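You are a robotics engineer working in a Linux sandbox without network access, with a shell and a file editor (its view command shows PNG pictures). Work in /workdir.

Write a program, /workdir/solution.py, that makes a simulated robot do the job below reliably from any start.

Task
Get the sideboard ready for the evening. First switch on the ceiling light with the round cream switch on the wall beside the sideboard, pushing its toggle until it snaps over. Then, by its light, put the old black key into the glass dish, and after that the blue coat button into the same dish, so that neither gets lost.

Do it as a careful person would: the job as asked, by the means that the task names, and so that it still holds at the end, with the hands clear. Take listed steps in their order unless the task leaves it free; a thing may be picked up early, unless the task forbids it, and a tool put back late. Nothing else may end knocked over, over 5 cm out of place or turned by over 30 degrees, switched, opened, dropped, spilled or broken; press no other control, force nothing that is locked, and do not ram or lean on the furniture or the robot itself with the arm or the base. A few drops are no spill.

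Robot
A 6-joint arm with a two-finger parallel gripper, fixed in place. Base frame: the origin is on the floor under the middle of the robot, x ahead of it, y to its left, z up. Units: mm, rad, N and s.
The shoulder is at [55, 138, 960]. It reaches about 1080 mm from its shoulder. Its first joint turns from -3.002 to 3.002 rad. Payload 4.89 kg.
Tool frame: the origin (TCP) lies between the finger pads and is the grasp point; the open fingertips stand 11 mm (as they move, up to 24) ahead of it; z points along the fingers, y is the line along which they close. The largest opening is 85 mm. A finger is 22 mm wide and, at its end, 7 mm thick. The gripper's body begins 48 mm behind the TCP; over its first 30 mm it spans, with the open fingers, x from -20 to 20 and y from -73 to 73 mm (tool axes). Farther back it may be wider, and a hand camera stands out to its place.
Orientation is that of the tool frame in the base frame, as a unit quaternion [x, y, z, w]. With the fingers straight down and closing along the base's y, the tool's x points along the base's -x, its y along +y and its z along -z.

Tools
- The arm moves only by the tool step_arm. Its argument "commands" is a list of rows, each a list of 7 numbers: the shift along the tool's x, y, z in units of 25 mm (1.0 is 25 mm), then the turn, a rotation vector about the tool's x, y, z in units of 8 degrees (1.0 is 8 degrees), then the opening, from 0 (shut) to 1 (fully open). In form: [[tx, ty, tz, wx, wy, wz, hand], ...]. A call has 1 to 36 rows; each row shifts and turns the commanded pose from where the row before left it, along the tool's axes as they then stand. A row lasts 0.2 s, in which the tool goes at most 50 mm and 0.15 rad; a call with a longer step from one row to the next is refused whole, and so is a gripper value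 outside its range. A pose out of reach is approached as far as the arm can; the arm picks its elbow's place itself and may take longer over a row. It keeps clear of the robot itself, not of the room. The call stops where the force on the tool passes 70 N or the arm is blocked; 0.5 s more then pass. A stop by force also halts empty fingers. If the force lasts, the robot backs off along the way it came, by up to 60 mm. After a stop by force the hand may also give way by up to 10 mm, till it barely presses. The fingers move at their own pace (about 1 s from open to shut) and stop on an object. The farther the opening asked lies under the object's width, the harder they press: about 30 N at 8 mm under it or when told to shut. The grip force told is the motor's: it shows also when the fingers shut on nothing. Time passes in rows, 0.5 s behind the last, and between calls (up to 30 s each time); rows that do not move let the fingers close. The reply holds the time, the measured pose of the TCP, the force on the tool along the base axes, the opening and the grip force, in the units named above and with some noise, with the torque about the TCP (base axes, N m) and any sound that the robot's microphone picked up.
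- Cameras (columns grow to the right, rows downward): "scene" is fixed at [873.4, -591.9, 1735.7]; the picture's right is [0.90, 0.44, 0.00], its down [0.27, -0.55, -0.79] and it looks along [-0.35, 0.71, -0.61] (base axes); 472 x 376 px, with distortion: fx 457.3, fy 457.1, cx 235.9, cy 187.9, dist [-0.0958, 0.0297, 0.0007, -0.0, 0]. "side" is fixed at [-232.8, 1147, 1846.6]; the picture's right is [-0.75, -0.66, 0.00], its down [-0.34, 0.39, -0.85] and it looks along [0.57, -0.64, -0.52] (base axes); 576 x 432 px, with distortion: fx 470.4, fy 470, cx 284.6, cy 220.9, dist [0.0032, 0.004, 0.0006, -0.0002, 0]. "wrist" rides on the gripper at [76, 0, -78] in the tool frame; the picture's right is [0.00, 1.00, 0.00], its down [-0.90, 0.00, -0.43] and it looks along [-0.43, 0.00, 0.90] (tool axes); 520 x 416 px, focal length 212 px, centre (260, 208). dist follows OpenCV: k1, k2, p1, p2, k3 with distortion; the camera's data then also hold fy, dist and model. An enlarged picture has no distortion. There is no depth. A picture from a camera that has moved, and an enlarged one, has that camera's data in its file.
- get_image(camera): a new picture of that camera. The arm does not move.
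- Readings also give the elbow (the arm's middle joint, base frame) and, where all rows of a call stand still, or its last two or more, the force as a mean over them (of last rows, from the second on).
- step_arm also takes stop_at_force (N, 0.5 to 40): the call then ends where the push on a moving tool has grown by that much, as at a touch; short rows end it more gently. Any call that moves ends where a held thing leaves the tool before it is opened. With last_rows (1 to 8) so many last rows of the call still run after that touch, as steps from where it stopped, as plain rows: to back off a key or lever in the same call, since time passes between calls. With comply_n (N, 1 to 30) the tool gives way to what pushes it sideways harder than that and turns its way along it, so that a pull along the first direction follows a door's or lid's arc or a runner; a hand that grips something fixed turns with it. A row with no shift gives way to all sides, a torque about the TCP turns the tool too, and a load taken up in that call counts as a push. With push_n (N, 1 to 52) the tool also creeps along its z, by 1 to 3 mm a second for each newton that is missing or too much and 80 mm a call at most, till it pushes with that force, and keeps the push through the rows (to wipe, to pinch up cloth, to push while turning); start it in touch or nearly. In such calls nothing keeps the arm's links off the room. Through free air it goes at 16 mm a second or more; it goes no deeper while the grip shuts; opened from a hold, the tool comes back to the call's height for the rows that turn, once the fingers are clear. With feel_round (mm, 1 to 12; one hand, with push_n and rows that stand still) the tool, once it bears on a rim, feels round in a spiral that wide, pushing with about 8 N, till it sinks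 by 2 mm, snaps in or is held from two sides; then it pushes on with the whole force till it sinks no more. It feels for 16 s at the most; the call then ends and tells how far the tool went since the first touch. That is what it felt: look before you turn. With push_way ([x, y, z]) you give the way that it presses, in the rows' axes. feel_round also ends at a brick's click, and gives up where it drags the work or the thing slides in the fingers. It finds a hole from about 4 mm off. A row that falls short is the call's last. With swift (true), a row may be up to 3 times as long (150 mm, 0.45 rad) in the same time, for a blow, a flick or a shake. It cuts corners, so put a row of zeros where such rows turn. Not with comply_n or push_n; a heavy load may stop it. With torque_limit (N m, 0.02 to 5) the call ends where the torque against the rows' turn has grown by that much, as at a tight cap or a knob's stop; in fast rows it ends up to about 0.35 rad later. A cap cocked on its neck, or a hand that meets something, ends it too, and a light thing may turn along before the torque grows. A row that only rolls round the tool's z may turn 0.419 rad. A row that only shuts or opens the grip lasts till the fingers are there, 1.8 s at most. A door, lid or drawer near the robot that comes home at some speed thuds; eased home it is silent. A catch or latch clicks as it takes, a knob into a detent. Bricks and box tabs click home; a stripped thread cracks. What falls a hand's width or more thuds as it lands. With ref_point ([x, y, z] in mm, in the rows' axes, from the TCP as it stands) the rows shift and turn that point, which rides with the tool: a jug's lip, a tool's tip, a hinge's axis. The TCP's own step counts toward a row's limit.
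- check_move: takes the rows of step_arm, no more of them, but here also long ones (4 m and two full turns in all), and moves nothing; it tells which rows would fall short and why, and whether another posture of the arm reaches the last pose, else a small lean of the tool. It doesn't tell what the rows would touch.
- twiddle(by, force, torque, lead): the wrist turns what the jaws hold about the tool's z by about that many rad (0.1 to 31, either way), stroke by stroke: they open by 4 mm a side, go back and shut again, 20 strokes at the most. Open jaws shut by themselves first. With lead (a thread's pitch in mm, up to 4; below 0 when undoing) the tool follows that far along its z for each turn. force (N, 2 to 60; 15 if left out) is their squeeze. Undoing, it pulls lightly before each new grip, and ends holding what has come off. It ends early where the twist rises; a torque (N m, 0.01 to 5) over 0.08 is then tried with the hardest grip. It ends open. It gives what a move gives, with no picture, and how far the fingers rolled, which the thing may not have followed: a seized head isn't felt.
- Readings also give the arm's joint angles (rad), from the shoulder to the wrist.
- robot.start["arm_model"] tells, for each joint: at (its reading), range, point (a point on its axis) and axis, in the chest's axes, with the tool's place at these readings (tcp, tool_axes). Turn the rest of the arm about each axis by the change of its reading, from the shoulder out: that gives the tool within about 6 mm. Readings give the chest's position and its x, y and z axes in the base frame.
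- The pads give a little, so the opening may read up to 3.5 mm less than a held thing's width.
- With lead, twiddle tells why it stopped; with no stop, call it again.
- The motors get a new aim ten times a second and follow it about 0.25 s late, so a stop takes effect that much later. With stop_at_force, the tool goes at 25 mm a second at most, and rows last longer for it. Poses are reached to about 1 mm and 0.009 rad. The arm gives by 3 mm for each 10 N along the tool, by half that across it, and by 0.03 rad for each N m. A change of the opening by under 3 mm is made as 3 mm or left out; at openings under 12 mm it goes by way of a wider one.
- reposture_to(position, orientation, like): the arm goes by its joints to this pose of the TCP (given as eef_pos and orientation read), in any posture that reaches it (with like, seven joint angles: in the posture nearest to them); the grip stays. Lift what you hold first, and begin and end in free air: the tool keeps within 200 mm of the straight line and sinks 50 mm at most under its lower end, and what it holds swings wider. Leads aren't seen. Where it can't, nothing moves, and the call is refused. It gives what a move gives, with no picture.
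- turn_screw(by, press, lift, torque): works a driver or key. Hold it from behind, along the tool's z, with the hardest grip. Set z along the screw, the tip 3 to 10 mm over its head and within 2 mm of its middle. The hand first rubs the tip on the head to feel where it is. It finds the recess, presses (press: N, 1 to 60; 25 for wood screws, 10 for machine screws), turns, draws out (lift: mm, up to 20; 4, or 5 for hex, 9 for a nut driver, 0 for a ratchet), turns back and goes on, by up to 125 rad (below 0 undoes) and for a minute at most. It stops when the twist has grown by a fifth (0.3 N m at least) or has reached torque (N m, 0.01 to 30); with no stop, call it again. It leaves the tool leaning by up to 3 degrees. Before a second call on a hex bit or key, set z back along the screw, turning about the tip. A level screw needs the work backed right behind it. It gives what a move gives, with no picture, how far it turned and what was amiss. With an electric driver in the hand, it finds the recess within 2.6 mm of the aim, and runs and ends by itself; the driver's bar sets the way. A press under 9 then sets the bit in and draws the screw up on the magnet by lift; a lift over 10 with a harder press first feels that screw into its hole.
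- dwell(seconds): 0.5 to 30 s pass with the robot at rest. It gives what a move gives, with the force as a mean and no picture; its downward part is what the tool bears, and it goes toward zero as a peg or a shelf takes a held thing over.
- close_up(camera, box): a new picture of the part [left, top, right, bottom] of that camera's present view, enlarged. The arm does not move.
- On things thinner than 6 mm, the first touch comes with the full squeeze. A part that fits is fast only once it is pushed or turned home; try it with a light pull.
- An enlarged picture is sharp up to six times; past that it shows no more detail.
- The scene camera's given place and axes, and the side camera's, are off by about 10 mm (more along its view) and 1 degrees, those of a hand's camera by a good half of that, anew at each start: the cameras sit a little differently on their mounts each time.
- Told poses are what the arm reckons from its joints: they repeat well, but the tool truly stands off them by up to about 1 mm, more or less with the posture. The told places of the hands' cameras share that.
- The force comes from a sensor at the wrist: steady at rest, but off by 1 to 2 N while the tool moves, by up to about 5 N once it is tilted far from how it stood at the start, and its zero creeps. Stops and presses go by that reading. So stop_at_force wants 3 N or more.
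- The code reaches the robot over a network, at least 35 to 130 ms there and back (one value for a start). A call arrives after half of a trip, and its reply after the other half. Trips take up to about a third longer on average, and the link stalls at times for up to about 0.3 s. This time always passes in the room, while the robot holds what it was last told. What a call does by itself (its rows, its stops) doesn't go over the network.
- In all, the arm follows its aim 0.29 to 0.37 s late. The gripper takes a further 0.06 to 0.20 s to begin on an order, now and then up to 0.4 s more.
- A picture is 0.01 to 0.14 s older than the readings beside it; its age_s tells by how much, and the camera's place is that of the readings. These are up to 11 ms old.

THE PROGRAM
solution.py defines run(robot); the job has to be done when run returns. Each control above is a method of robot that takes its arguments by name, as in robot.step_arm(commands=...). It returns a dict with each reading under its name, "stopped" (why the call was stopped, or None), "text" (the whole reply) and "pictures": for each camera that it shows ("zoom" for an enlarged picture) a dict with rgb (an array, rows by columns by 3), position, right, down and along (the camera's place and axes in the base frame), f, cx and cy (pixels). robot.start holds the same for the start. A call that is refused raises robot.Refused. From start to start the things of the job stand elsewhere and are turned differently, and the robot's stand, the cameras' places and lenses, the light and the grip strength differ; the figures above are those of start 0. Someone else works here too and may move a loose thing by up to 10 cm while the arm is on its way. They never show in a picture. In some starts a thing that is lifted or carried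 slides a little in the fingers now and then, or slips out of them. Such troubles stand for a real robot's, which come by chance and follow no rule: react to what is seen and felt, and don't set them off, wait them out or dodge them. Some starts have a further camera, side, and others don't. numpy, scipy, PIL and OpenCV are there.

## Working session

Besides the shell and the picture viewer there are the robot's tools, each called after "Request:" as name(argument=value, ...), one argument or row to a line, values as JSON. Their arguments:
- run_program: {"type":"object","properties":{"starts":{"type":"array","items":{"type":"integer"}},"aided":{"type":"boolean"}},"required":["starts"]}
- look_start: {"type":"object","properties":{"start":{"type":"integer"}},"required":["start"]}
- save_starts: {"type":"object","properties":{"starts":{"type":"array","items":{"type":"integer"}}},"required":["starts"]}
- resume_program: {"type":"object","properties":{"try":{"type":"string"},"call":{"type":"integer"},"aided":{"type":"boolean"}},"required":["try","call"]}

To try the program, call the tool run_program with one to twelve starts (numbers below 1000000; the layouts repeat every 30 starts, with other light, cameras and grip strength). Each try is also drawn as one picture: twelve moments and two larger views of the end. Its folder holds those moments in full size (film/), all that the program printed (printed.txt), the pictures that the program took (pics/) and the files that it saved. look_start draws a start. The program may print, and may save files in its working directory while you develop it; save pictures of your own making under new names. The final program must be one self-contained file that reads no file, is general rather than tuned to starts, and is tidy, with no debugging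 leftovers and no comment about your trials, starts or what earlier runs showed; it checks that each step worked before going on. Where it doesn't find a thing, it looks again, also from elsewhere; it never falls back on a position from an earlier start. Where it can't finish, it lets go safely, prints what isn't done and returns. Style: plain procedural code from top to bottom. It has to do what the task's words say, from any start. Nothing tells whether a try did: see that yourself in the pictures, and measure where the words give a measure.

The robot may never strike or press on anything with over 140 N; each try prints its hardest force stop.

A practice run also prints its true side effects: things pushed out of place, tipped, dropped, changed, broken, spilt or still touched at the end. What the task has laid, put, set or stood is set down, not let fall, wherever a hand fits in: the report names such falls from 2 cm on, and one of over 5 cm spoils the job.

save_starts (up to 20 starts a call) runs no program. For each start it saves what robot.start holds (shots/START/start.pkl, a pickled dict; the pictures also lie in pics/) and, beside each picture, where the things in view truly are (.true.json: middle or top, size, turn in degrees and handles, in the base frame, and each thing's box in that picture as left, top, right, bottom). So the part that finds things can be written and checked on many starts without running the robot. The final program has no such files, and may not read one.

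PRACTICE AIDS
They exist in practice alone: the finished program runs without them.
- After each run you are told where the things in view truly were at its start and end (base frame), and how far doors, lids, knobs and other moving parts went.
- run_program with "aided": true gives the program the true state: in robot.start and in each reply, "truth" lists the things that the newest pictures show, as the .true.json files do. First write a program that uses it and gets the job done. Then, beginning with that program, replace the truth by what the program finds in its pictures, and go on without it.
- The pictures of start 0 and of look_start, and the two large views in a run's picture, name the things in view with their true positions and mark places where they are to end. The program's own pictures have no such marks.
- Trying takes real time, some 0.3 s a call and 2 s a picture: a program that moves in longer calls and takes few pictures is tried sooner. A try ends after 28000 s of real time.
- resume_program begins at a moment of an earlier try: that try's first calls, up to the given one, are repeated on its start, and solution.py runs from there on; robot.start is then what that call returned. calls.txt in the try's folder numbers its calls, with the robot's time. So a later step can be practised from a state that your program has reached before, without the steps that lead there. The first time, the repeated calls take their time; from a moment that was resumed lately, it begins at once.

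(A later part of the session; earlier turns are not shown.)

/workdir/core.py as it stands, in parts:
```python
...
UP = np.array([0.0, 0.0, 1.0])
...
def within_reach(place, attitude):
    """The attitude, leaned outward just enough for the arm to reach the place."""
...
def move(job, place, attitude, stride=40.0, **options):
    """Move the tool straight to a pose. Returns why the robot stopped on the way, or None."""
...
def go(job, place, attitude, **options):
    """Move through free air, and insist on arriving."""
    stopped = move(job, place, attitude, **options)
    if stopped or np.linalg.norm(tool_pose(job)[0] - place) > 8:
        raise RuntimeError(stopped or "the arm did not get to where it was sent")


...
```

```bash
cd /workdir; ls; wc -l core.py; sed -n 1,280p core.py
```

```text
aided2.py
aided_full.py
cal.pkl
cal2.pkl
cal3.pkl
core.py
core_v1.py
core_v2.py
core_v3.py
data.py
edit1.py
exp_btn.txt
exp_drag.txt
explib.txt
harness.txt
mkresume.py
mont.py
pics
provoke.txt
reach.py
runs
shots
solution.py
start0
stats.py
summ.py
summ2.py
t1.py
t10.py
t11.py
t12.py
t13.py
t14.py
t15.py
t16.py
t17.py
t18.py
t19.py
t1lib.py
t2.py
t20.py
t21.py
t22.py
t23.py
t24.py
t25.py
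t26.py
t27.py
t28.py
t3.py
t4.py
t5.py
t6.py
t7.py
t8.py
t9.py
tail.txt
v
vis.py
807 core.py
"""Switch on the ceiling light, then lay the key and the coat button in the glass dish.

Everything is found with the wrist camera. Lengths are in mm and angles in rad. The dict `job`
holds the robot, its last reply and what has been measured so far.
"""
import itertools

import cv2
import numpy as np
from scipy.optimize import least_squares, minimize
from scipy.spatial.transform import Rotation

UP = np.array([0.0, 0.0, 1.0])
OPEN = 85.0
SHOULDER = np.array([60.0, 0.0, 960.0])  # where the arm's first two axes cross
ARM_SPAN = 808.0                         # from there to the wrist, with the elbow nearly straight
DISH_RADIUS, DISH_HEIGHT = 65.0, 41.0
TALL = 160.0                             # height allowed for anything that is not seen to be lower
CELL = 4.0                               # pitch of the maps of the sideboard's top
ALL_ROUND = np.radians(range(0, 360, 15))


# ---------------------------------------------------------------- geometry

def facing(yaw, lean=0.0):
    """Tool attitude: fingers down, then swung by `lean` towards the direction `yaw`."""
    return Rotation.from_euler("yz", [np.pi - lean, yaw]).as_matrix()


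def bearing(place):
    return np.arctan2(place[1] - SHOULDER[1], place[0] - SHOULDER[0])


def wrapped(angle, half=np.pi):
    return (angle + half) % (2 * half) - half


def stretch(place, attitude):
    """Distance from the shoulder to the wrist that a tool pose (or a stack of them) calls for."""
    along = attitude[..., 2]
    wrist = place - 242 * along - SHOULDER
    swing = np.arctan2(wrist[..., 1], wrist[..., 0]) - np.arcsin(134 / np.hypot(wrist[..., 0], wrist[..., 1]))
    side = np.stack([-np.sin(swing), np.cos(swing), 0 * swing], -1)
    link = np.cross(along, side)
    return np.linalg.norm(wrist - 134 * side - 100 * link / np.linalg.norm(link, axis=-1, keepdims=True), axis=-1)


def within_reach(place, attitude):
    """The attitude, leaned outward just enough for the arm to reach the place."""
    hinge = np.array([np.sin(bearing(place)), -np.cos(bearing(place)), 0.0])
    for lean in np.radians(range(50)):
        leaned = Rotation.from_rotvec(hinge * lean).as_matrix() @ attitude
        if stretch(place, leaned) < ARM_SPAN:
            break
    return leaned


def fingertip(opening):
    """How far the fingertips stand ahead of the TCP."""
    return np.sqrt(57 ** 2 - (opening / 2 - 6) ** 2) - 32.7


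def hand_parts(opening):
    """Corners, in the tool frame, of convex pieces that cover fingers, links and palm."""
    def section(half, inner, outer, z):
        return [(x, y, z) for x in (-half, half) for y in (inner, outer)]
    tip, gap = fingertip(opening), opening / 2
    finger = np.array(section(11, gap, gap + 7, tip) + section(13, gap, gap + 18, tip - 38))
    links = np.array(section(18, gap + 2, gap + 24, tip - 40) + section(20, 5, max(62, gap + 31), -52)
                     + section(20, 0, 68, -70))
    palm = np.array(section(32, -35, 35, -58) + section(32, -35, 35, -70))
    return [finger, finger * [1, -1, 1], links, links * [1, -1, 1], palm]


def hand_points(opening):
    """Points of the hand, its body and its camera that could meet something first."""
    parts = hand_parts(opening)
    flanks = [(part[:4] + part[4:8]) / 2 for part in parts]
    body = [(x, y, -68) for x in range(-45, 106, 30) for y in (-35, 0, 35)]
    return np.vstack(parts + flanks + [body])


def plane(centre, half, height, pitch):
    """A level grid of points."""
    x, y = np.meshgrid(*(np.arange(c - h, c + h, pitch) for c, h in zip(centre, half)), indexing="ij")
    return np.dstack([x, y, np.full_like(x, height)])


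# ---------------------------------------------------------------- what the things look like

def stencil(covers):
    """Points and weights that measure the contrast between the inside of an outline and its fringe."""
    grid = plane((0.5, 0.5), (80, 80), 0.0, 1.0)
    body = covers(grid[..., 0], grid[..., 1])
    inside = body & (cv2.distanceTransform(body.astype(np.uint8), cv2.DIST_L2, 5) < 12)
    fringe = ~body & (cv2.distanceTransform((~body).astype(np.uint8), cv2.DIST_L2, 5) < 7)
    weights = inside / inside.sum() - fringe / fringe.sum()
    return grid[inside | fringe], weights[inside | fringe]


def key_outline(x, y):
    bow = abs(np.hypot(x + 36, y) - 13.2) < 3
    shank = (abs(y) < 3.4) & (x > -22) & (x < 54)
    bit = (abs(x - 42.5) < 9) & (abs(y - 8) < 7.5)
    return bow | shank | bit


def on_edge(points, weights):
    """The key's stencil with the bow and the bit standing upright."""
    upright = (weights > 0) & ((points[:, 0] < -22) | (points[:, 1] > 3.4))
    return np.where(upright[:, None], points[:, [0, 2, 1]], points), weights


# match: least score that counts as seen; pinch: opening asked for in a grip; spine: places along the thing where
# it can be taken; clearance: kept under it while it is carried; play: how far from the dish's middle it may lie.
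KEY = dict(name="key", cue="dark", stencil=stencil(key_outline), match=0.42, width=32.0, thickness=9.0,
           pinch=0.0, spine=(0, -9, 9, -18, 18, -35, 35), clearance=15.0, play=25.0,
           turns=Rotation.from_euler("xz", list(itertools.product((0, 180), range(0, 360, 6))), True).as_matrix())
KEY_ON_EDGE = dict(KEY, stencil=on_edge(*KEY["stencil"]), match=0.44, width=9.0, thickness=32.0)
BUTTON = dict(name="button", cue="navy", stencil=stencil(lambda x, y: np.hypot(x, y) < 14), match=0.55, width=28.0,
              thickness=5.0, pinch=24.0, spine=(0,), clearance=8.0, play=48.0, turns=[np.eye(3)])
DISH = dict(name="dish", cue="pale", stencil=stencil(lambda x, y: np.hypot(x, y) < DISH_RADIUS), match=0.42,
            turns=[np.eye(3)])


# ---------------------------------------------------------------- moving

def tool_pose(job):
    reply = job["reply"]
    return np.array(reply["eef_pos"], float), Rotation.from_quat(reply["orientation"]).as_matrix()


def heading(job):
    """The yaw, as `facing` takes it, that the hand now has."""
    tool_x = tool_pose(job)[1][:, 0]
    return np.arctan2(-tool_x[1], -tool_x[0])


def between(start, goal, count):
    """count + 1 evenly spaced poses from one (place, attitude) to another."""
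    spin = Rotation.from_matrix(start[1].T @ goal[1]).as_rotvec()
    return [(start[0] + (goal[0] - start[0]) * share, start[1] @ Rotation.from_rotvec(spin * share).as_matrix())
            for share in np.linspace(0, 1, count + 1)]


def move(job, place, attitude, stride=40.0, **options):
    """Move the tool straight to a pose. Returns why the robot stopped on the way, or None."""
    start = tool_pose(job)
    spin = Rotation.from_matrix(start[1].T @ attitude).as_rotvec()
    count = 1 + int(max(np.linalg.norm(place - start[0]) / stride, np.linalg.norm(spin) / 0.14))
    rows = [np.r_[axes.T @ (place - start[0]) / count / 25, np.degrees(spin) / count / 8,
                  job["opening"] / OPEN].tolist() for _, axes in between(start, (place, attitude), count)[:-1]]
    for first in range(0, count, 36):
        job["reply"] = job["robot"].step_arm(commands=rows[first:first + 36], **options)
        if job["reply"]["stopped"]:
            break
    return job["reply"]["stopped"]


def go(job, place, attitude, **options):
    """Move through free air, and insist on arriving."""
    stopped = move(job, place, attitude, **options)
    if stopped or np.linalg.norm(tool_pose(job)[0] - place) > 8:
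        raise RuntimeError(stopped or "the arm did not get to where it was sent")


def feel(job, shift, force):
    """Shift the tool slowly until it touches something."""
    place, attitude = tool_pose(job)
    move(job, place + shift, attitude, stride=3.0, stop_at_force=force)


def set_opening(job, opening):
    if opening != job["opening"]:
        job["opening"] = opening
        job["reply"] = job["robot"].step_arm(commands=[[0, 0, 0, 0, 0, 0, opening / OPEN]] * 3)


def holds(job, thing):
    return 4 < job["reply"]["grip_width"] < thing["width"] + 5 and job["reply"]["grip_force"] > 5


def aloft(job, place):
    """A place over the given one that is clear of tall things below and of the wall shelf above."""
    return np.array([min(place[0], job["switch"][0] - 255), place[1], job["top"] + TALL + 25])


def rise(job):
    """Draw the hand straight up, then out from under the shelf to the height for travelling."""
    place, attitude = tool_pose(job)
    if job["top"] is not None and place[2] < aloft(job, place)[2] - 10:
        for stop in (np.array([*place[:2], max(place[2], job["top"] + 105)]), aloft(job, place)):
            move(job, stop, within_reach(stop, attitude), stride=25.0)


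def come_down(job, place, attitude):
    """Travel to over a place, then sink to it, ready to stop at a touch."""
    go(job, aloft(job, place), within_reach(aloft(job, place), attitude))
    for stop in (np.array([*place[:2], max(place[2], job["top"] + 110)]), place):
        go(job, stop, within_reach(stop, attitude), stop_at_force=5)


# ---------------------------------------------------------------- pictures

def remount(view, mount):
    """The view with its camera shifted and turned, in its own axes, by the six numbers of `mount`."""
    return dict(view, origin=view["origin"] + view["axes"] @ mount[:3],
                axes=view["axes"] @ Rotation.from_rotvec(mount[3:]).as_matrix())


def as_view(picture, mount):
    axes = np.column_stack([picture["right"], picture["down"], picture["along"]])
    view = dict(rgb=np.asarray(picture["rgb"], np.float32), origin=np.array(picture["position"], float),
                axes=Rotation.from_matrix(axes).as_matrix(), f=picture["f"],
                centre=np.array([picture["cx"], picture["cy"]]) - 0.5)
    return remount(view, mount)


def project(view, points):
    local = (points - view["origin"]) @ view["axes"]
    return view["f"] * local[..., :2] / np.maximum(local[..., 2:], 1.0) + view["centre"]


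def disc(radius):
    return cv2.getStructuringElement(cv2.MORPH_ELLIPSE, (2 * radius + 1, 2 * radius + 1))


def with_cues(view, place, attitude, opening):
    """Add maps from 0 to 1: pale (not wood), dark and navy (dark and blue). The hand is NaN in them."""
    hand = np.zeros(view["rgb"].shape[:2], np.uint8)
    for part in hand_parts(opening):
        pixels = project(view, place + part @ attitude.T).round().astype(np.int32)
        cv2.fillConvexPoly(hand, cv2.convexHull(pixels), 1)
    hand = cv2.dilate(hand, disc(3)) > 0
    red, green, blue = cv2.split(cv2.GaussianBlur(view["rgb"], (0, 0), 0.7) + 4)
    redness = np.log(red / green) - 0.5 * np.log(green / blue)  # little changed by a warm or cold cast
    wood = max(np.percentile(redness[~hand], 85), 0.1)
    pale = np.clip((0.72 - redness / wood) / 0.35, 0, 1)
    warmth = np.maximum(red - 0.6 * blue, 1)                    # stays low in bluish highlights
    around = cv2.morphologyEx(warmth, cv2.MORPH_CLOSE, np.ones((51, 51), np.uint8))
    dark = np.clip((0.6 - warmth / around) / 0.35, 0, 1)
    navy = dark * np.clip((np.log(blue / red) + 0.15) / 0.2, 0, 1)
    cues = dict(pale=pale, dark=dark, navy=navy)
    return dict(view, **{name: np.where(hand, np.nan, cue).astype(np.float32) for name, cue in cues.items()})


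def look(job):
    """Let the arm settle and take a picture."""
    job["reply"] = job["robot"].dwell(seconds=0.5)
    view = as_view(job["robot"].get_image(camera="wrist")["pictures"]["wrist"], job["mount"])
    return with_cues(view, *tool_pose(job), job["reply"]["grip_width"])


def enlarge(job, pixel, half):
    """An enlarged picture of the present view, `half` pixels to each side of a pixel."""
    reach = np.array([half, 0.8 * half])
    middle = np.clip(pixel, reach, [520, 416] - reach)
    box = [int(edge) for edge in (*(middle - reach), *(middle + reach))]
    return as_view(job["robot"].close_up(camera="wrist", box=box)["pictures"]["zoom"], job["mount"])


# ---------------------------------------------------------------- the light switch

def brass_spots(view):
    """Pixels of the likeliest small brass spots with a light ring round them, the best first."""
    relief = np.log((view["rgb"] + 8) / (cv2.medianBlur(view["rgb"].astype(np.uint8), 31) + 8.0))
    brass = cv2.GaussianBlur(np.minimum(-relief[..., 2], 2 * (relief[..., 0] - relief[..., 2])), (0, 0), 0.9)
    ring = cv2.erode(cv2.GaussianBlur(view["rgb"][..., 2], (0, 0), 2), disc(24) - np.pad(disc(19), 5))
    score = brass * ring ** 3 * np.isfinite(view["dark"])
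    rows, columns = np.nonzero(score == cv2.dilate(score, disc(15)))
    return np.column_stack([columns, rows])[np.argsort(-score[rows, columns])[:3]]


def toggle_in(view, largest):
    """The toggle's ball in an enlarged picture, as the widest circle in a compact brass patch; or None."""
    relief = np.log(cv2.GaussianBlur(view["rgb"], (0, 0), 1) + 8)
    relief -= np.median(relief, (0, 1))
    yellow = relief[..., 0] - relief[..., 2]
    patches = ((relief[..., 2] < -0.6) | (yellow > 0.25)).astype(np.uint8)
    outlines = cv2.findContours(patches, cv2.RETR_EXTERNAL, cv2.CHAIN_APPROX_NONE)[0]
```

```bash
cd /workdir; sed -n 280,560p core.py
```

```text
    outlines = cv2.findContours(patches, cv2.RETR_EXTERNAL, cv2.CHAIN_APPROX_NONE)[0]
    for outline in sorted(outlines, key=cv2.contourArea, reverse=True)[:8]:
        patch = cv2.drawContours(np.zeros_like(patches), [outline], 0, 1, -1)
        depth = cv2.distanceTransform(patch, cv2.DIST_L2, cv2.DIST_MASK_PRECISE)
        inside = patch > 0
        compact = 6 < depth.max() < largest and inside.sum() < 8 * depth.max() ** 2
        if compact and np.median(yellow[inside]) > 0.3 and np.median(relief[inside, 2]) < -0.5:
            pixel = np.argwhere(depth > 0.9 * depth.max()).mean(0)[::-1]
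            stem = np.argwhere(inside).mean(0)[::-1] - pixel
            return dict(view=view, pixel=pixel, radius=depth.max(), stem=view["axes"][:, :2] @ stem)
    return None


def sight_toggle(job, place, ball=None):
    """Look for the toggle from a place: round its ball if that is known, else all over the picture."""
    go(job, np.array(place, float), facing(0, np.radians(65)))
    set_opening(job, OPEN)
    view = look(job)
    for pixel in brass_spots(view) if ball is None else [project(view, ball)]:
        sighting = toggle_in(enlarge(job, pixel, 44), 24 if ball is None else 48)
        if sighting:
            return sighting
    return None


def ball_errors(sightings, ball, mount):
    """By how many milliradians each sighting misses the ball."""
    return np.ravel([1000 * (project(remount(s["view"], mount), ball) - s["pixel"]) / s["view"]["f"]
                     for s in sightings])


def triangulate(sightings):
    """Where the ball is, or None if the sightings do not agree on a ball of a toggle's size."""
    view = sightings[-1]["view"]
    fit = least_squares(lambda ball: ball_errors(sightings, ball, np.zeros(6)),
                        view["origin"] + 300 * view["axes"][:, 2])
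    radius = sightings[-1]["radius"] / view["f"] * np.linalg.norm(fit.x - view["origin"])
    return fit.x if abs(fit.fun).max() < 25 and 3 < radius < 8 else None


def fingertip_edges(view):
    """Innermost column and topmost row of the left and the right fingertip, seen against the wall."""
    grey = cv2.GaussianBlur(view["rgb"].mean(2), (0, 0), 1)
    black = (grey < 0.5 * np.median(grey)).astype(np.uint8)
    edges = []
    for half, innermost, inward in ((np.s_[:, :200], np.max, 0.5), (np.s_[:, 320:], np.min, -0.5)):
        count, labels, stats, _ = cv2.connectedComponentsWithStats(black[half])
        if count < 2:
            raise RuntimeError("the fingertips do not show against the wall")
        rows, columns = np.nonzero(labels == 1 + stats[1:, cv2.CC_STAT_AREA].argmax())
        column = innermost(columns[rows < rows.min() + 90]) + (half[1].start or 0)
        edges.append((column + inward, rows.min() - 0.5))
    return np.array(edges)


def calibrate(job, sightings, ball):
    """Fit how the camera sits on its mount to the fingertips and the ball. Returns the ball's place."""
    view = enlarge(job, (260, 280), 120)
    edges = fingertip_edges(view)
    place, attitude = tool_pose(job)
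    corners = place + np.array([(-11, -42.5, 11), (-11, 42.5, 11), (11, -46, 11), (11, 46, 11)]) @ attitude.T

    def errors(guess):
        pixels = project(remount(view, guess[:6]), corners)
        tips = np.r_[pixels[:2, 0] - edges[:, 0], pixels[2:, 1] - edges[:, 1]] * 700 / view["f"]
        return np.r_[ball_errors(sightings, guess[6:], guess[:6]), tips, guess[:3] / 10, guess[3:6] / 0.012]

    fit = least_squares(errors, np.r_[np.zeros(6), ball], x_scale="jac")
    if abs(fit.fun).max() > 6:
        raise RuntimeError("the camera's pictures do not agree with each other")
    job["mount"] = fit.x[:6]
    return fit.x[6:]


def find_switch(job, height):
    """Find the toggle from afar, then from near. Returns its ball and the last, nearest sighting."""
    sightings, ball = [], None
    for across in (-100, -230, 30, -360):
        sighting = sight_toggle(job, (470, across, height))
        if sighting:
            sightings = sightings[-1:] + [sighting]
            ball = triangulate(sightings) if len(sightings) > 1 else None
        if ball is not None:
            break
    for offset in ((-120, -50, 20), (-110, 50, 20), (-70, 15, 10)):
        sighting = None if ball is None else sight_toggle(job, ball + offset, ball)
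        if sighting is None:
            raise RuntimeError("the light switch was not found")
        sightings.append(sighting)
        ball = triangulate(sightings)
    return calibrate(job, sightings, ball), sighting


def switch_on(job):
    """Push the toggle over with the shut fingertips and see that it has stayed there."""
    go(job, np.array([430.0, -100.0, 1350.0]), facing(0))
    for height in (1310, 1380, 1230):
        try:
            ball, sighting = find_switch(job, height)
            break
        except RuntimeError as error:
            print(f"Looking again: {error}.")
    else:
        raise RuntimeError("the light switch could not be located")
    job["switch"] = ball
    way = np.sign(sighting["stem"][2]) * UP  # from the ball towards its pivot
    lookout, pointing = tool_pose(job)[0], facing(0, np.radians(75))
    for overlap in (7, 10, 13):
        set_opening(job, 0.0)
        start = ball + [overlap, 0, 0] - 33 * way - fingertip(0) * pointing[:, 2]
        go(job, start - [35, 0, 0], pointing)
        feel(job, [35, 0, 0], 5)
        feel(job, 40 * way, 5)
        go(job, tool_pose(job)[0] - [35, 0, 0] - 8 * way, pointing)
        sighting = sight_toggle(job, lookout, ball)
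        if sighting:
            view = sighting["view"]
            before, after = (np.linalg.norm(project(view, ball + travel * way) - sighting["pixel"])
                             for travel in (0, 18))
            if after < before:
                go(job, ball - [320, 0, 0], facing(0, np.radians(65)))
                return
    raise RuntimeError("the toggle did not snap over")


# ---------------------------------------------------------------- finding things on the sideboard

def sample(views, cue, points):
    """A cue at a grid of points, one layer per view; NaN where that view does not show the point."""
    return np.array([cv2.remap(view[cue], project(view, points).astype(np.float32), None, cv2.INTER_LINEAR,
                               borderValue=np.nan) for view in views])


def blend(layers):
    """Halfway between the mean and the least of the layers, so that what all views agree on stands out."""
    mean = np.nansum(layers, 0) / np.maximum(np.isfinite(layers).sum(0), 1)
    return ((mean + np.fmin(mean, np.fmin.reduce(layers))) / 2).astype(np.float32)


def refine(views, shape, place, axes):
    """Fit a shape to the views, or return None. Its height and tilt are fitted only with several views."""
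    points, weights = shape["stencil"]
    stereo, oblong = len(views) > 1, len(shape["turns"]) > 1
    steps = np.diag([2, 2, 4, 0, 0.1, 0.03])[[True, True, stereo, False, stereo and oblong, oblong]]

    def pose(amounts):
        change = amounts @ steps
        return place + change[:3], axes @ Rotation.from_rotvec(change[3:]).as_matrix()

    def misfit(amounts):
        middle, turned = pose(amounts)
        return -blend(sample(views, shape["cue"], (middle + points @ turned.T)[None]))[0] @ weights

    simplex = np.vstack([np.zeros(len(steps)), np.eye(len(steps))])
    best = minimize(misfit, simplex[0], method="Nelder-Mead",
                    options=dict(initial_simplex=simplex, xatol=0.05, fatol=0.001))
    middle, turned = pose(best.x)
    return dict(shape=shape, place=middle, axes=turned, score=-best.fun) if -best.fun > shape["match"] else None


def best_of(fits):
    return max(filter(None, fits), key=lambda fit: fit["score"], default=None)


def find(views, shape, centre, half, heights):
    """Search a rectangle at several heights for a shape. Returns its fit, or None."""
    points, weights = shape["stencil"]
    size = 2 * np.ceil(np.linalg.norm(points, axis=1).max() / 2) + 1
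    bins = np.arange(-size, size + 1, 2)
    kernels = [np.histogram2d(*(points @ axes.T)[:, :2].T, bins, weights=weights)[0] for axes in shape["turns"]]
    starts = []
    for height in heights:
        grid = plane(centre, half, height, 2.0)
        picture = blend(sample(views, shape["cue"], grid))
        scores = np.array([cv2.filter2D(picture, -1, kernel, borderType=cv2.BORDER_CONSTANT) for kernel in kernels])
        which, row, column = np.unravel_index(scores.argmax(), scores.shape)
        starts.append((scores.max(), grid[row, column], shape["turns"][which]))
    starts.sort(key=lambda start: -start[0])
    return best_of(refine(views, shape, place, axes) for _, place, axes in starts[:4])


def find_loose(job, views, thing, centre, half):
    """Find the key or the button, which may lie on the top, on another thing or in the dish."""
    low, high = np.clip([centre - half, centre + half], *job["board"])
    for shape in (KEY, KEY_ON_EDGE) if thing is KEY else (thing,):
        lowest = job["top"] + shape["thickness"] / 2
        found = find(views, shape, (low + high) / 2, (high - low) / 2 + 1, lowest + np.arange(0, DISH_HEIGHT + 5, 7))
        if found:
            found["place"][2] = max(found["place"][2], lowest)
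            return found
    return None


def underside(found):
    return found["place"] - found["shape"]["thickness"] / 2 * UP


def from_dish(job, points):
    """How far points lie from the dish's middle, seen from above."""
    return np.linalg.norm((points - job["dish"])[..., :2], axis=-1)


def in_dish(job, found):
    return from_dish(job, found["place"]) < found["shape"]["play"] and underside(found)[2] < job["dish"][2] - 8


def depth_within(mask):
    return CELL * cv2.distanceTransform(mask.astype(np.uint8), cv2.DIST_L2, 5)


def map_top(job, views):
    """Map the top: its corners, the heights of what else stands on it, and how much room each place has."""
    grid = plane(*job["region"], job["top"], CELL)
    layers = sample(views, "pale", grid)
    wood = cv2.morphologyEx((np.fmax.reduce(layers) < 0.5).astype(np.uint8), cv2.MORPH_OPEN, disc(5))
    outline = max(cv2.findContours(wood, cv2.RETR_EXTERNAL, cv2.CHAIN_APPROX_NONE)[0], key=cv2.contourArea)
    board = cv2.fillConvexPoly(np.zeros_like(wood), cv2.boxPoints(cv2.minAreaRect(outline)).astype(np.int32), 1)
    board = cv2.erode(board, disc(3)) > 0
    job["board"] = grid[board].min(0)[:2], grid[board].max(0)[:2]
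    board &= from_dish(job, grid) > DISH_RADIUS + 3
    covered = (board & (np.fmin.reduce(layers) > 0.5)).astype(np.uint8)
    count, labels = cv2.connectedComponents(cv2.morphologyEx(cv2.morphologyEx(covered, cv2.MORPH_OPEN, disc(4)),
                                                             cv2.MORPH_CLOSE, disc(4)))
    job["heights"] = np.zeros(wood.shape)
    for label in range(1, count):
        footprint = labels == label
        for height in np.arange(8, TALL + 1, 4):  # up to where, a little higher, wood shows through the footprint
            if np.mean(np.fmin.reduce(sample(views, "pale", grid[footprint][None] + (height + 8) * UP)) < 0.5) > 0.2:
                break
        job["heights"] = np.maximum(job["heights"], height - 8 * np.maximum(depth_within(~footprint) - CELL, 0))
    free = board & (labels == 0)
    too_far = np.maximum(np.linalg.norm((grid - SHOULDER)[..., :2], axis=2) - ARM_SPAN - 70, 0)
    job["room"] = np.minimum(depth_within(free), 100) - depth_within(~free) - too_far / 2


def on_map(job, name, points):
    centre, half = job["region"]
    cells = np.clip(np.rint((points[..., :2] - centre + half) / CELL), 0, np.array(job[name].shape) - 1).astype(int)
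    return job[name][cells[..., 0], cells[..., 1]]


def ground(job, points):
    """The height of whatever lies under each point: the top, an obstacle or the dish."""
    dish = np.interp(from_dish(job, points) - DISH_RADIUS, [-29, -12, -7, 4, 8], [5, 22, DISH_HEIGHT, DISH_HEIGHT, 0])
    return job["top"] + np.maximum(on_map(job, "heights", points), dish)


def survey(job, round_number):
    """Look over the whole sideboard, each round from other places; find the dish and map the rest."""
    rise(job)
    back, aside = ((0, 0), (25, 70), (10, -70))[round_number % 3]
    stops = [np.array([job["switch"][0] - 325 - back, job["switch"][1] + along + aside, 1130])
             for along in (310, 480, 650, 820)]
    views = []
    for stop in stops if tool_pose(job)[0][1] < np.mean(stops, 0)[1] else stops[::-1]:
        go(job, stop, within_reach(stop, facing(bearing(stop) / 3, np.radians(10))))
        views.append(look(job))
    job["region"] = job["switch"][:2] + [-230, 620], np.array([300, 520])
    dish = find(views, DISH, *job["region"], np.arange(700.0, 1000.0, 10))
    if dish is None:
        raise RuntimeError("the dish was not found")
    job["dish"], job["top"] = dish["place"], dish["place"][2] - DISH_HEIGHT
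    map_top(job, views)
    job["survey"] = views


def inspect(job, thing, place, round_number):
    """Look at a place from two sides. Returns the thing if it is there, and keeps the dish up to date."""
    rise(job)
    yaw = bearing(place) + (0, -0.5, 0.5)[round_number % 3]
    views = []
    for side in (-55, 55):
        stop = aloft(job, place + facing(yaw) @ [0, side, 0])
        go(job, stop, within_reach(stop, facing(yaw)))
        views.append(look(job))
    job["last views"] = views
    if from_dish(job, place) < DISH_RADIUS:
        dish = refine(views, DISH, job["dish"], np.eye(3))
        if dish is None:
            return None
        job["dish"] = dish["place"]
```

```bash
cd /workdir; sed -n 560,820p core.py
```

```text
        job["dish"] = dish["place"]
    found = find_loose(job, views, thing, place[:2], 100)
    return found if found and np.linalg.norm((found["place"] - place)[:2]) < 50 else None


def search_round_dish(job, thing):
    """Take the camera round the dish, to see the ring of the top that it hides from farther off."""
    middle, yaw = job["dish"] + 40 * UP, bearing(job["dish"])
    come_down(job, middle, facing(yaw))
    views = []
    for swivel in np.radians(range(-150, 151, 60)):
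        go(job, middle + facing(yaw + swivel) @ [50, 0, 0], facing(yaw + swivel))
        views.append(look(job))
    go(job, middle, facing(yaw))
    rise(job)
    fits = (find_loose(job, [views[n - 1], views[n]], thing, middle[:2], 160) for n in range(len(views)))
    return best_of(fit for fit in fits if fit and from_dish(job, fit["place"]) < 2 * DISH_RADIUS)


def locate(job, thing, round_number):
    if round_number or "survey" not in job:
        survey(job, round_number)
    found = find_loose(job, job["survey"], thing, *job["region"])
    found = found and inspect(job, thing, found["place"], round_number)
    if not found and round_number:
        found = search_round_dish(job, thing)
    if not found:
        raise RuntimeError(f"the {thing['name']} was not found")
    return found


# ---------------------------------------------------------------- picking up and laying down

def plan_pose(job, tips, yaws, opening, sideways):
    """The most upright pose that sets the fingertips down on one of `tips`, the first for choice.

    The hand may lean by `sideways` degrees towards a jaw. None if no pose is in reach and clear of things.
    """
    cross, along = (grid.ravel() for grid in np.meshgrid(np.arange(-sideways, sideways + 1), np.arange(-30, 31, 2)))
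    leans = Rotation.from_rotvec(np.radians(np.column_stack([cross, along, 0 * cross]))).as_matrix()
    least, pose = np.inf, None
    for yaw, tip in itertools.product(yaws, tips):
        swivel, turn = np.degrees(wrapped(yaw - np.array([bearing(tip), heading(job)])))
        if abs(swivel) > 130 or abs(turn) > 165:  # the last joint would run out of range
            continue
        attitudes = facing(yaw) @ leans
        points = np.einsum("nij,kj->nki", attitudes, hand_points(opening))
        places = tip - fingertip(opening) * attitudes[..., 2]
        places[:, 2] = tip[2] - points[..., 2].min(1)
        points += places[:, None]
        clash = np.maximum(ground(job, points) - points[..., 2] - 2, 0).max(1)
        beyond = np.maximum(stretch(places, attitudes) - ARM_SPAN, 0)
        costs = (along ** 2 + 8 * cross ** 2 + 0.3 * np.sum((tip - tips[0]) ** 2) + 0.005 * turn ** 2
                 + 60 * clash + 500 * beyond)
        costs[(clash > 5) | (beyond > 4)] = np.inf
        if costs.min() < least:
            least, pose = costs.min(), (places[costs.argmin()], attitudes[costs.argmin()])
    return pose


def plan_grip(job, thing, found):
    length = found["axes"][:, 0]
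    tips = underside(found) + np.outer(thing["spine"][:5], length)
    if thing is KEY:
        return plan_pose(job, tips, np.arctan2(length[1], length[0]) + np.array([0, np.pi]), thing["width"] + 16, 8)
    return plan_pose(job, tips, bearing(tips[0]) + ALL_ROUND, thing["width"] + 16, 0)


def draw_clear(job, thing, found):
    """Press the shut fingertips lightly on the thing and slide it to where the jaws have room."""
    spine = underside(found) + found["shape"]["thickness"] * UP + np.outer(thing["spine"], found["axes"][:, 0])
    if from_dish(job, spine[0]) < DISH_RADIUS - 15:
        handle, outward, shift = spine[0], np.zeros(3), (job["dish"] - spine[0]) * [1, 1, 0]
    else:
        handle = spine[on_map(job, "room", spine).argmax()]
        outward = (handle - job["dish"]) * [1, 1, 0] * max((DISH_RADIUS + 24) / from_dish(job, handle) - 1, 0)
        shift = max((facing(yaw) @ [65, 0, 0] for yaw in ALL_ROUND),
                    key=lambda way: sum(on_map(job, "room", spine + share * way).min() for share in (0.3, 0.6, 1)))
    pose = plan_pose(job, [handle + outward + 12 * UP], bearing(handle) + ALL_ROUND, 0.0, 8)
    if pose is None:
        raise RuntimeError(f"the fingertips cannot get to the {thing['name']}")
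    set_opening(job, 0.0)
    come_down(job, *pose)
    if np.linalg.norm(outward) > 8:  # in under the dish's flare, as far as is needed
        feel(job, -outward * (1 - 6 / np.linalg.norm(outward)), 8)
    feel(job, -30 * UP, 3)
    job["reply"] = job["robot"].step_arm(commands=[[0] * 7] * 5, push_n=4)
    place, attitude = tool_pose(job)
    move(job, place + shift, attitude, stride=4.0, push_n=4)


def note_grip(job, thing, found, touch, attitude):
    """The place of the held thing's underside and its axes in the tool frame, given the pose of touching down."""
    felt = touch[2] + (hand_points(thing["width"] + 16) @ attitude[2]).min()
    if abs(felt - job["top"]) < 8:  # the fingertips stood on the top itself, and measure it better than the camera
        job["top"] = felt
    offset = attitude.T @ (np.maximum(underside(found), [-np.inf, -np.inf, felt]) - touch)
    length = attitude.T @ found["axes"][:, 0]
    tilt = np.arctan(-length[2] / length[0]) if thing is KEY else 0.0
    return offset * [1, 0, 1], Rotation.from_euler("y", tilt).as_matrix()  # the jaws centre and align it


def pick_up(job, thing, found):
    """Grip the thing and lift it a little. Returns how it lies in the hand."""
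    place, attitude = plan_grip(job, thing, found)
    set_opening(job, thing["width"] + 16)
    come_down(job, place + 40 * UP, attitude)
    for press in (0.0, 3.5, 3.5, 3.5, 3.5):  # pressed onto the top, the jaws are less apt to ride up a bevel
        before, found = found, refine([look(job)], found["shape"], found["place"], found["axes"])
        pose = found and np.linalg.norm(found["place"] - before["place"]) < 12 and plan_grip(job, thing, found)
        if not pose:
            raise RuntimeError(f"the {thing['name']} is no longer where it was")
        place, attitude = pose
        go(job, place + 20 * UP, attitude, stride=10.0, stop_at_force=5)
        feel(job, -26 * UP, 4)
        touch, attitude = tool_pose(job)
        if touch[2] > place[2] + thing["thickness"] + 3:
            raise RuntimeError(f"the hand met something before it got to the {thing['name']}")
        if press:
            move(job, touch - press * UP, attitude)
        set_opening(job, thing["pinch"])
        if holds(job, thing) and abs(job["reply"]["grip_width"] - found["shape"]["width"]) < 5:
            move(job, touch + 10 * UP, attitude)
            if holds(job, thing):
                return note_grip(job, thing, found, touch, attitude)
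        set_opening(job, thing["width"] + 16)
        go(job, place + 40 * UP, within_reach(place + 40 * UP, attitude))
    raise RuntimeError(f"the fingers did not keep hold of the {thing['name']}")


def plan_laying(job, thing, grip):
    """The tool pose that holds the thing level over its spot in the dish, at the height of the rim."""
    spot = job["dish"].copy()
    yaw = bearing(spot) + wrapped(heading(job) - bearing(tool_pose(job)[0])) / 2
    if thing is BUTTON:  # beside the key, on the roomier side, with the jaws along it
        length = job["key"]["axes"][:, 0]
        yaw += wrapped(np.arctan2(length[1], length[0]) + np.pi / 2 - yaw, np.pi / 2)
        away = -facing(yaw)[:, 0]
        key_offset = job["key"]["offset"] @ away
        side = 1 if key_offset < 2 else -1
        spot += away * side * max(side * key_offset + (KEY["width"] + BUTTON["width"]) / 2 + 3, 10)
    attitude = facing(yaw) @ grip[1].T
    return spot - attitude @ grip[0], attitude


def carry(job, thing, grip, place, attitude):
    """Take the thing, as low as is safe, to just over a pose."""
    points = np.vstack([hand_points(thing["width"]), grip[0] + thing["stencil"][0][::25] @ grip[1].T])
    start, lifted = tool_pose(job)
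    lifted = within_reach(start + 55 * UP, lifted)
    height = 0.0
    for stop, axes in between((start * [1, 1, 0], lifted), (place * [1, 1, 0], attitude), 30):
        swept = stop + points @ axes.T
        below = np.maximum(ground(job, swept), job["top"] + DISH_HEIGHT)
        height = max(height, (below - swept[:, 2]).max() + thing["clearance"])
    start[2] = max(start[2], height)
    go(job, start, within_reach(start, lifted), stride=15.0)
    go(job, np.array([*place[:2], height]), attitude, stride=25.0)


def slide_in_jaws(job, view, grip):
    """How far the held key is seen to have slid from where it was gripped."""
    place, attitude = tool_pose(job)
    middle = place + attitude @ grip[0] + KEY["thickness"] / 2 * UP
    seen = find([view], KEY, middle[:2], (90, 90), [middle[2]])
    return seen["place"] - middle if seen and 6 < np.linalg.norm(seen["place"] - middle) < 35 else np.zeros(3)


def lay_down(job, thing, grip):
    """Carry the thing over the dish, lower it until it touches and let go. Returns where that was."""
    for round_number in range(4):
        place, attitude = plan_laying(job, thing, grip)
        carry(job, thing, grip, place, attitude)
        view = look(job)
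        if not holds(job, thing):
            raise RuntimeError(f"the {thing['name']} slipped out of the fingers")
        dish = find([view], DISH, job["dish"][:2], (180, 180), [job["dish"][2]])
        if dish is None:
            survey(job, round_number)
            continue
        error, job["dish"] = dish["place"] - job["dish"], dish["place"]
        if np.linalg.norm(error) < 8:
            place += error / 2 - (slide_in_jaws(job, view, grip) if thing is KEY else 0)
            go(job, np.array([*place[:2], tool_pose(job)[0][2]]), attitude)
            feel(job, (place[2] - DISH_HEIGHT - 5 - tool_pose(job)[0][2]) * UP, 3)
            here, attitude = tool_pose(job)
            if here[2] < place[2] - 4 or not holds(job, thing):
                set_opening(job, thing["width"] + 10)
                return here + attitude @ grip[0]
    raise RuntimeError(f"the {thing['name']} could not be lowered into the dish")


def let_go(job, thing):
    """Set down the thing if it is still held, and take the hand clear."""
    job["reply"] = job["robot"].dwell(seconds=0.5)
    if job["top"] is not None and holds(job, thing):
        feel(job, (job["top"] - tool_pose(job)[0][2]) * UP, 3)
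        set_opening(job, thing["width"] + 10)
    rise(job)
    set_opening(job, OPEN)


def put_in_dish(job, thing):
    """Find the thing and move it until it is seen to lie in the dish."""
    failed_at = np.full(3, np.inf)  # where the last grip came to nothing
    for round_number in range(12):
        try:
            found = locate(job, thing, round_number)
            if not in_dish(job, found):
                if np.linalg.norm(found["place"] - failed_at) < 15 or not plan_grip(job, thing, found):
                    failed_at = np.full(3, np.inf)
                    draw_clear(job, thing, found)
                    raise RuntimeError(f"the {thing['name']} had to be drawn clear first")
                failed_at = found["place"]
                grip = pick_up(job, thing, found)
                failed_at = np.full(3, np.inf)
                spot = lay_down(job, thing, grip)
                let_go(job, thing)
                found = inspect(job, thing, spot, round_number)
            if not (found and in_dish(job, found)):
                raise RuntimeError(f"the {thing['name']} is not seen in the dish")
            job[thing["name"]] = dict(found, offset=found["place"] - job["dish"])
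            return
        except RuntimeError as error:
            print(f"Trying again: {error}.")
            let_go(job, thing)
    raise RuntimeError(f"the {thing['name']} could not be put into the dish")


def run(robot):
    job = dict(robot=robot, reply=robot.start, opening=OPEN, mount=np.zeros(6), top=None)
    to_do = ["switch on the light", "put the key into the dish", "put the button into the dish",
             "see that the key is still in the dish"]
    thing = KEY
    try:
        switch_on(job)
        to_do.pop(0)
        for thing in (KEY, BUTTON):
            put_in_dish(job, thing)
            to_do.pop(0)
        thing = KEY
        key = find_loose(job, job["last views"], KEY, job["dish"][:2], 100)
        if not (key and in_dish(job, key)):
            put_in_dish(job, KEY)
        print("Done: the light is on, and the key and the button lie in the dish.")
    except (RuntimeError, robot.Refused) as error:
        let_go(job, thing)
        print(f"Not done: {'; '.join(to_do)} ({error}).")
```

```bash
cd /workdir; python - <<'E'
s=open('core.py').read()
a="        go(job, place + 40 * UP, within_reach(place + 40 * UP, attitude))\n    raise RuntimeError(f\"the fingers did not keep"
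assert s.count(a)==1
s=s.replace(a,a.replace("go(job","move(job"))
open('core.py','w').write(s)
E
cp core.py solution.py; python -m pyflakes solution.py 2>&1 | head; awk 'length>120' solution.py | head; grep -n "truth\|open(\|pickle\|imwrite" solution.py
```

```text
python3.13: No module named pyflakes
```

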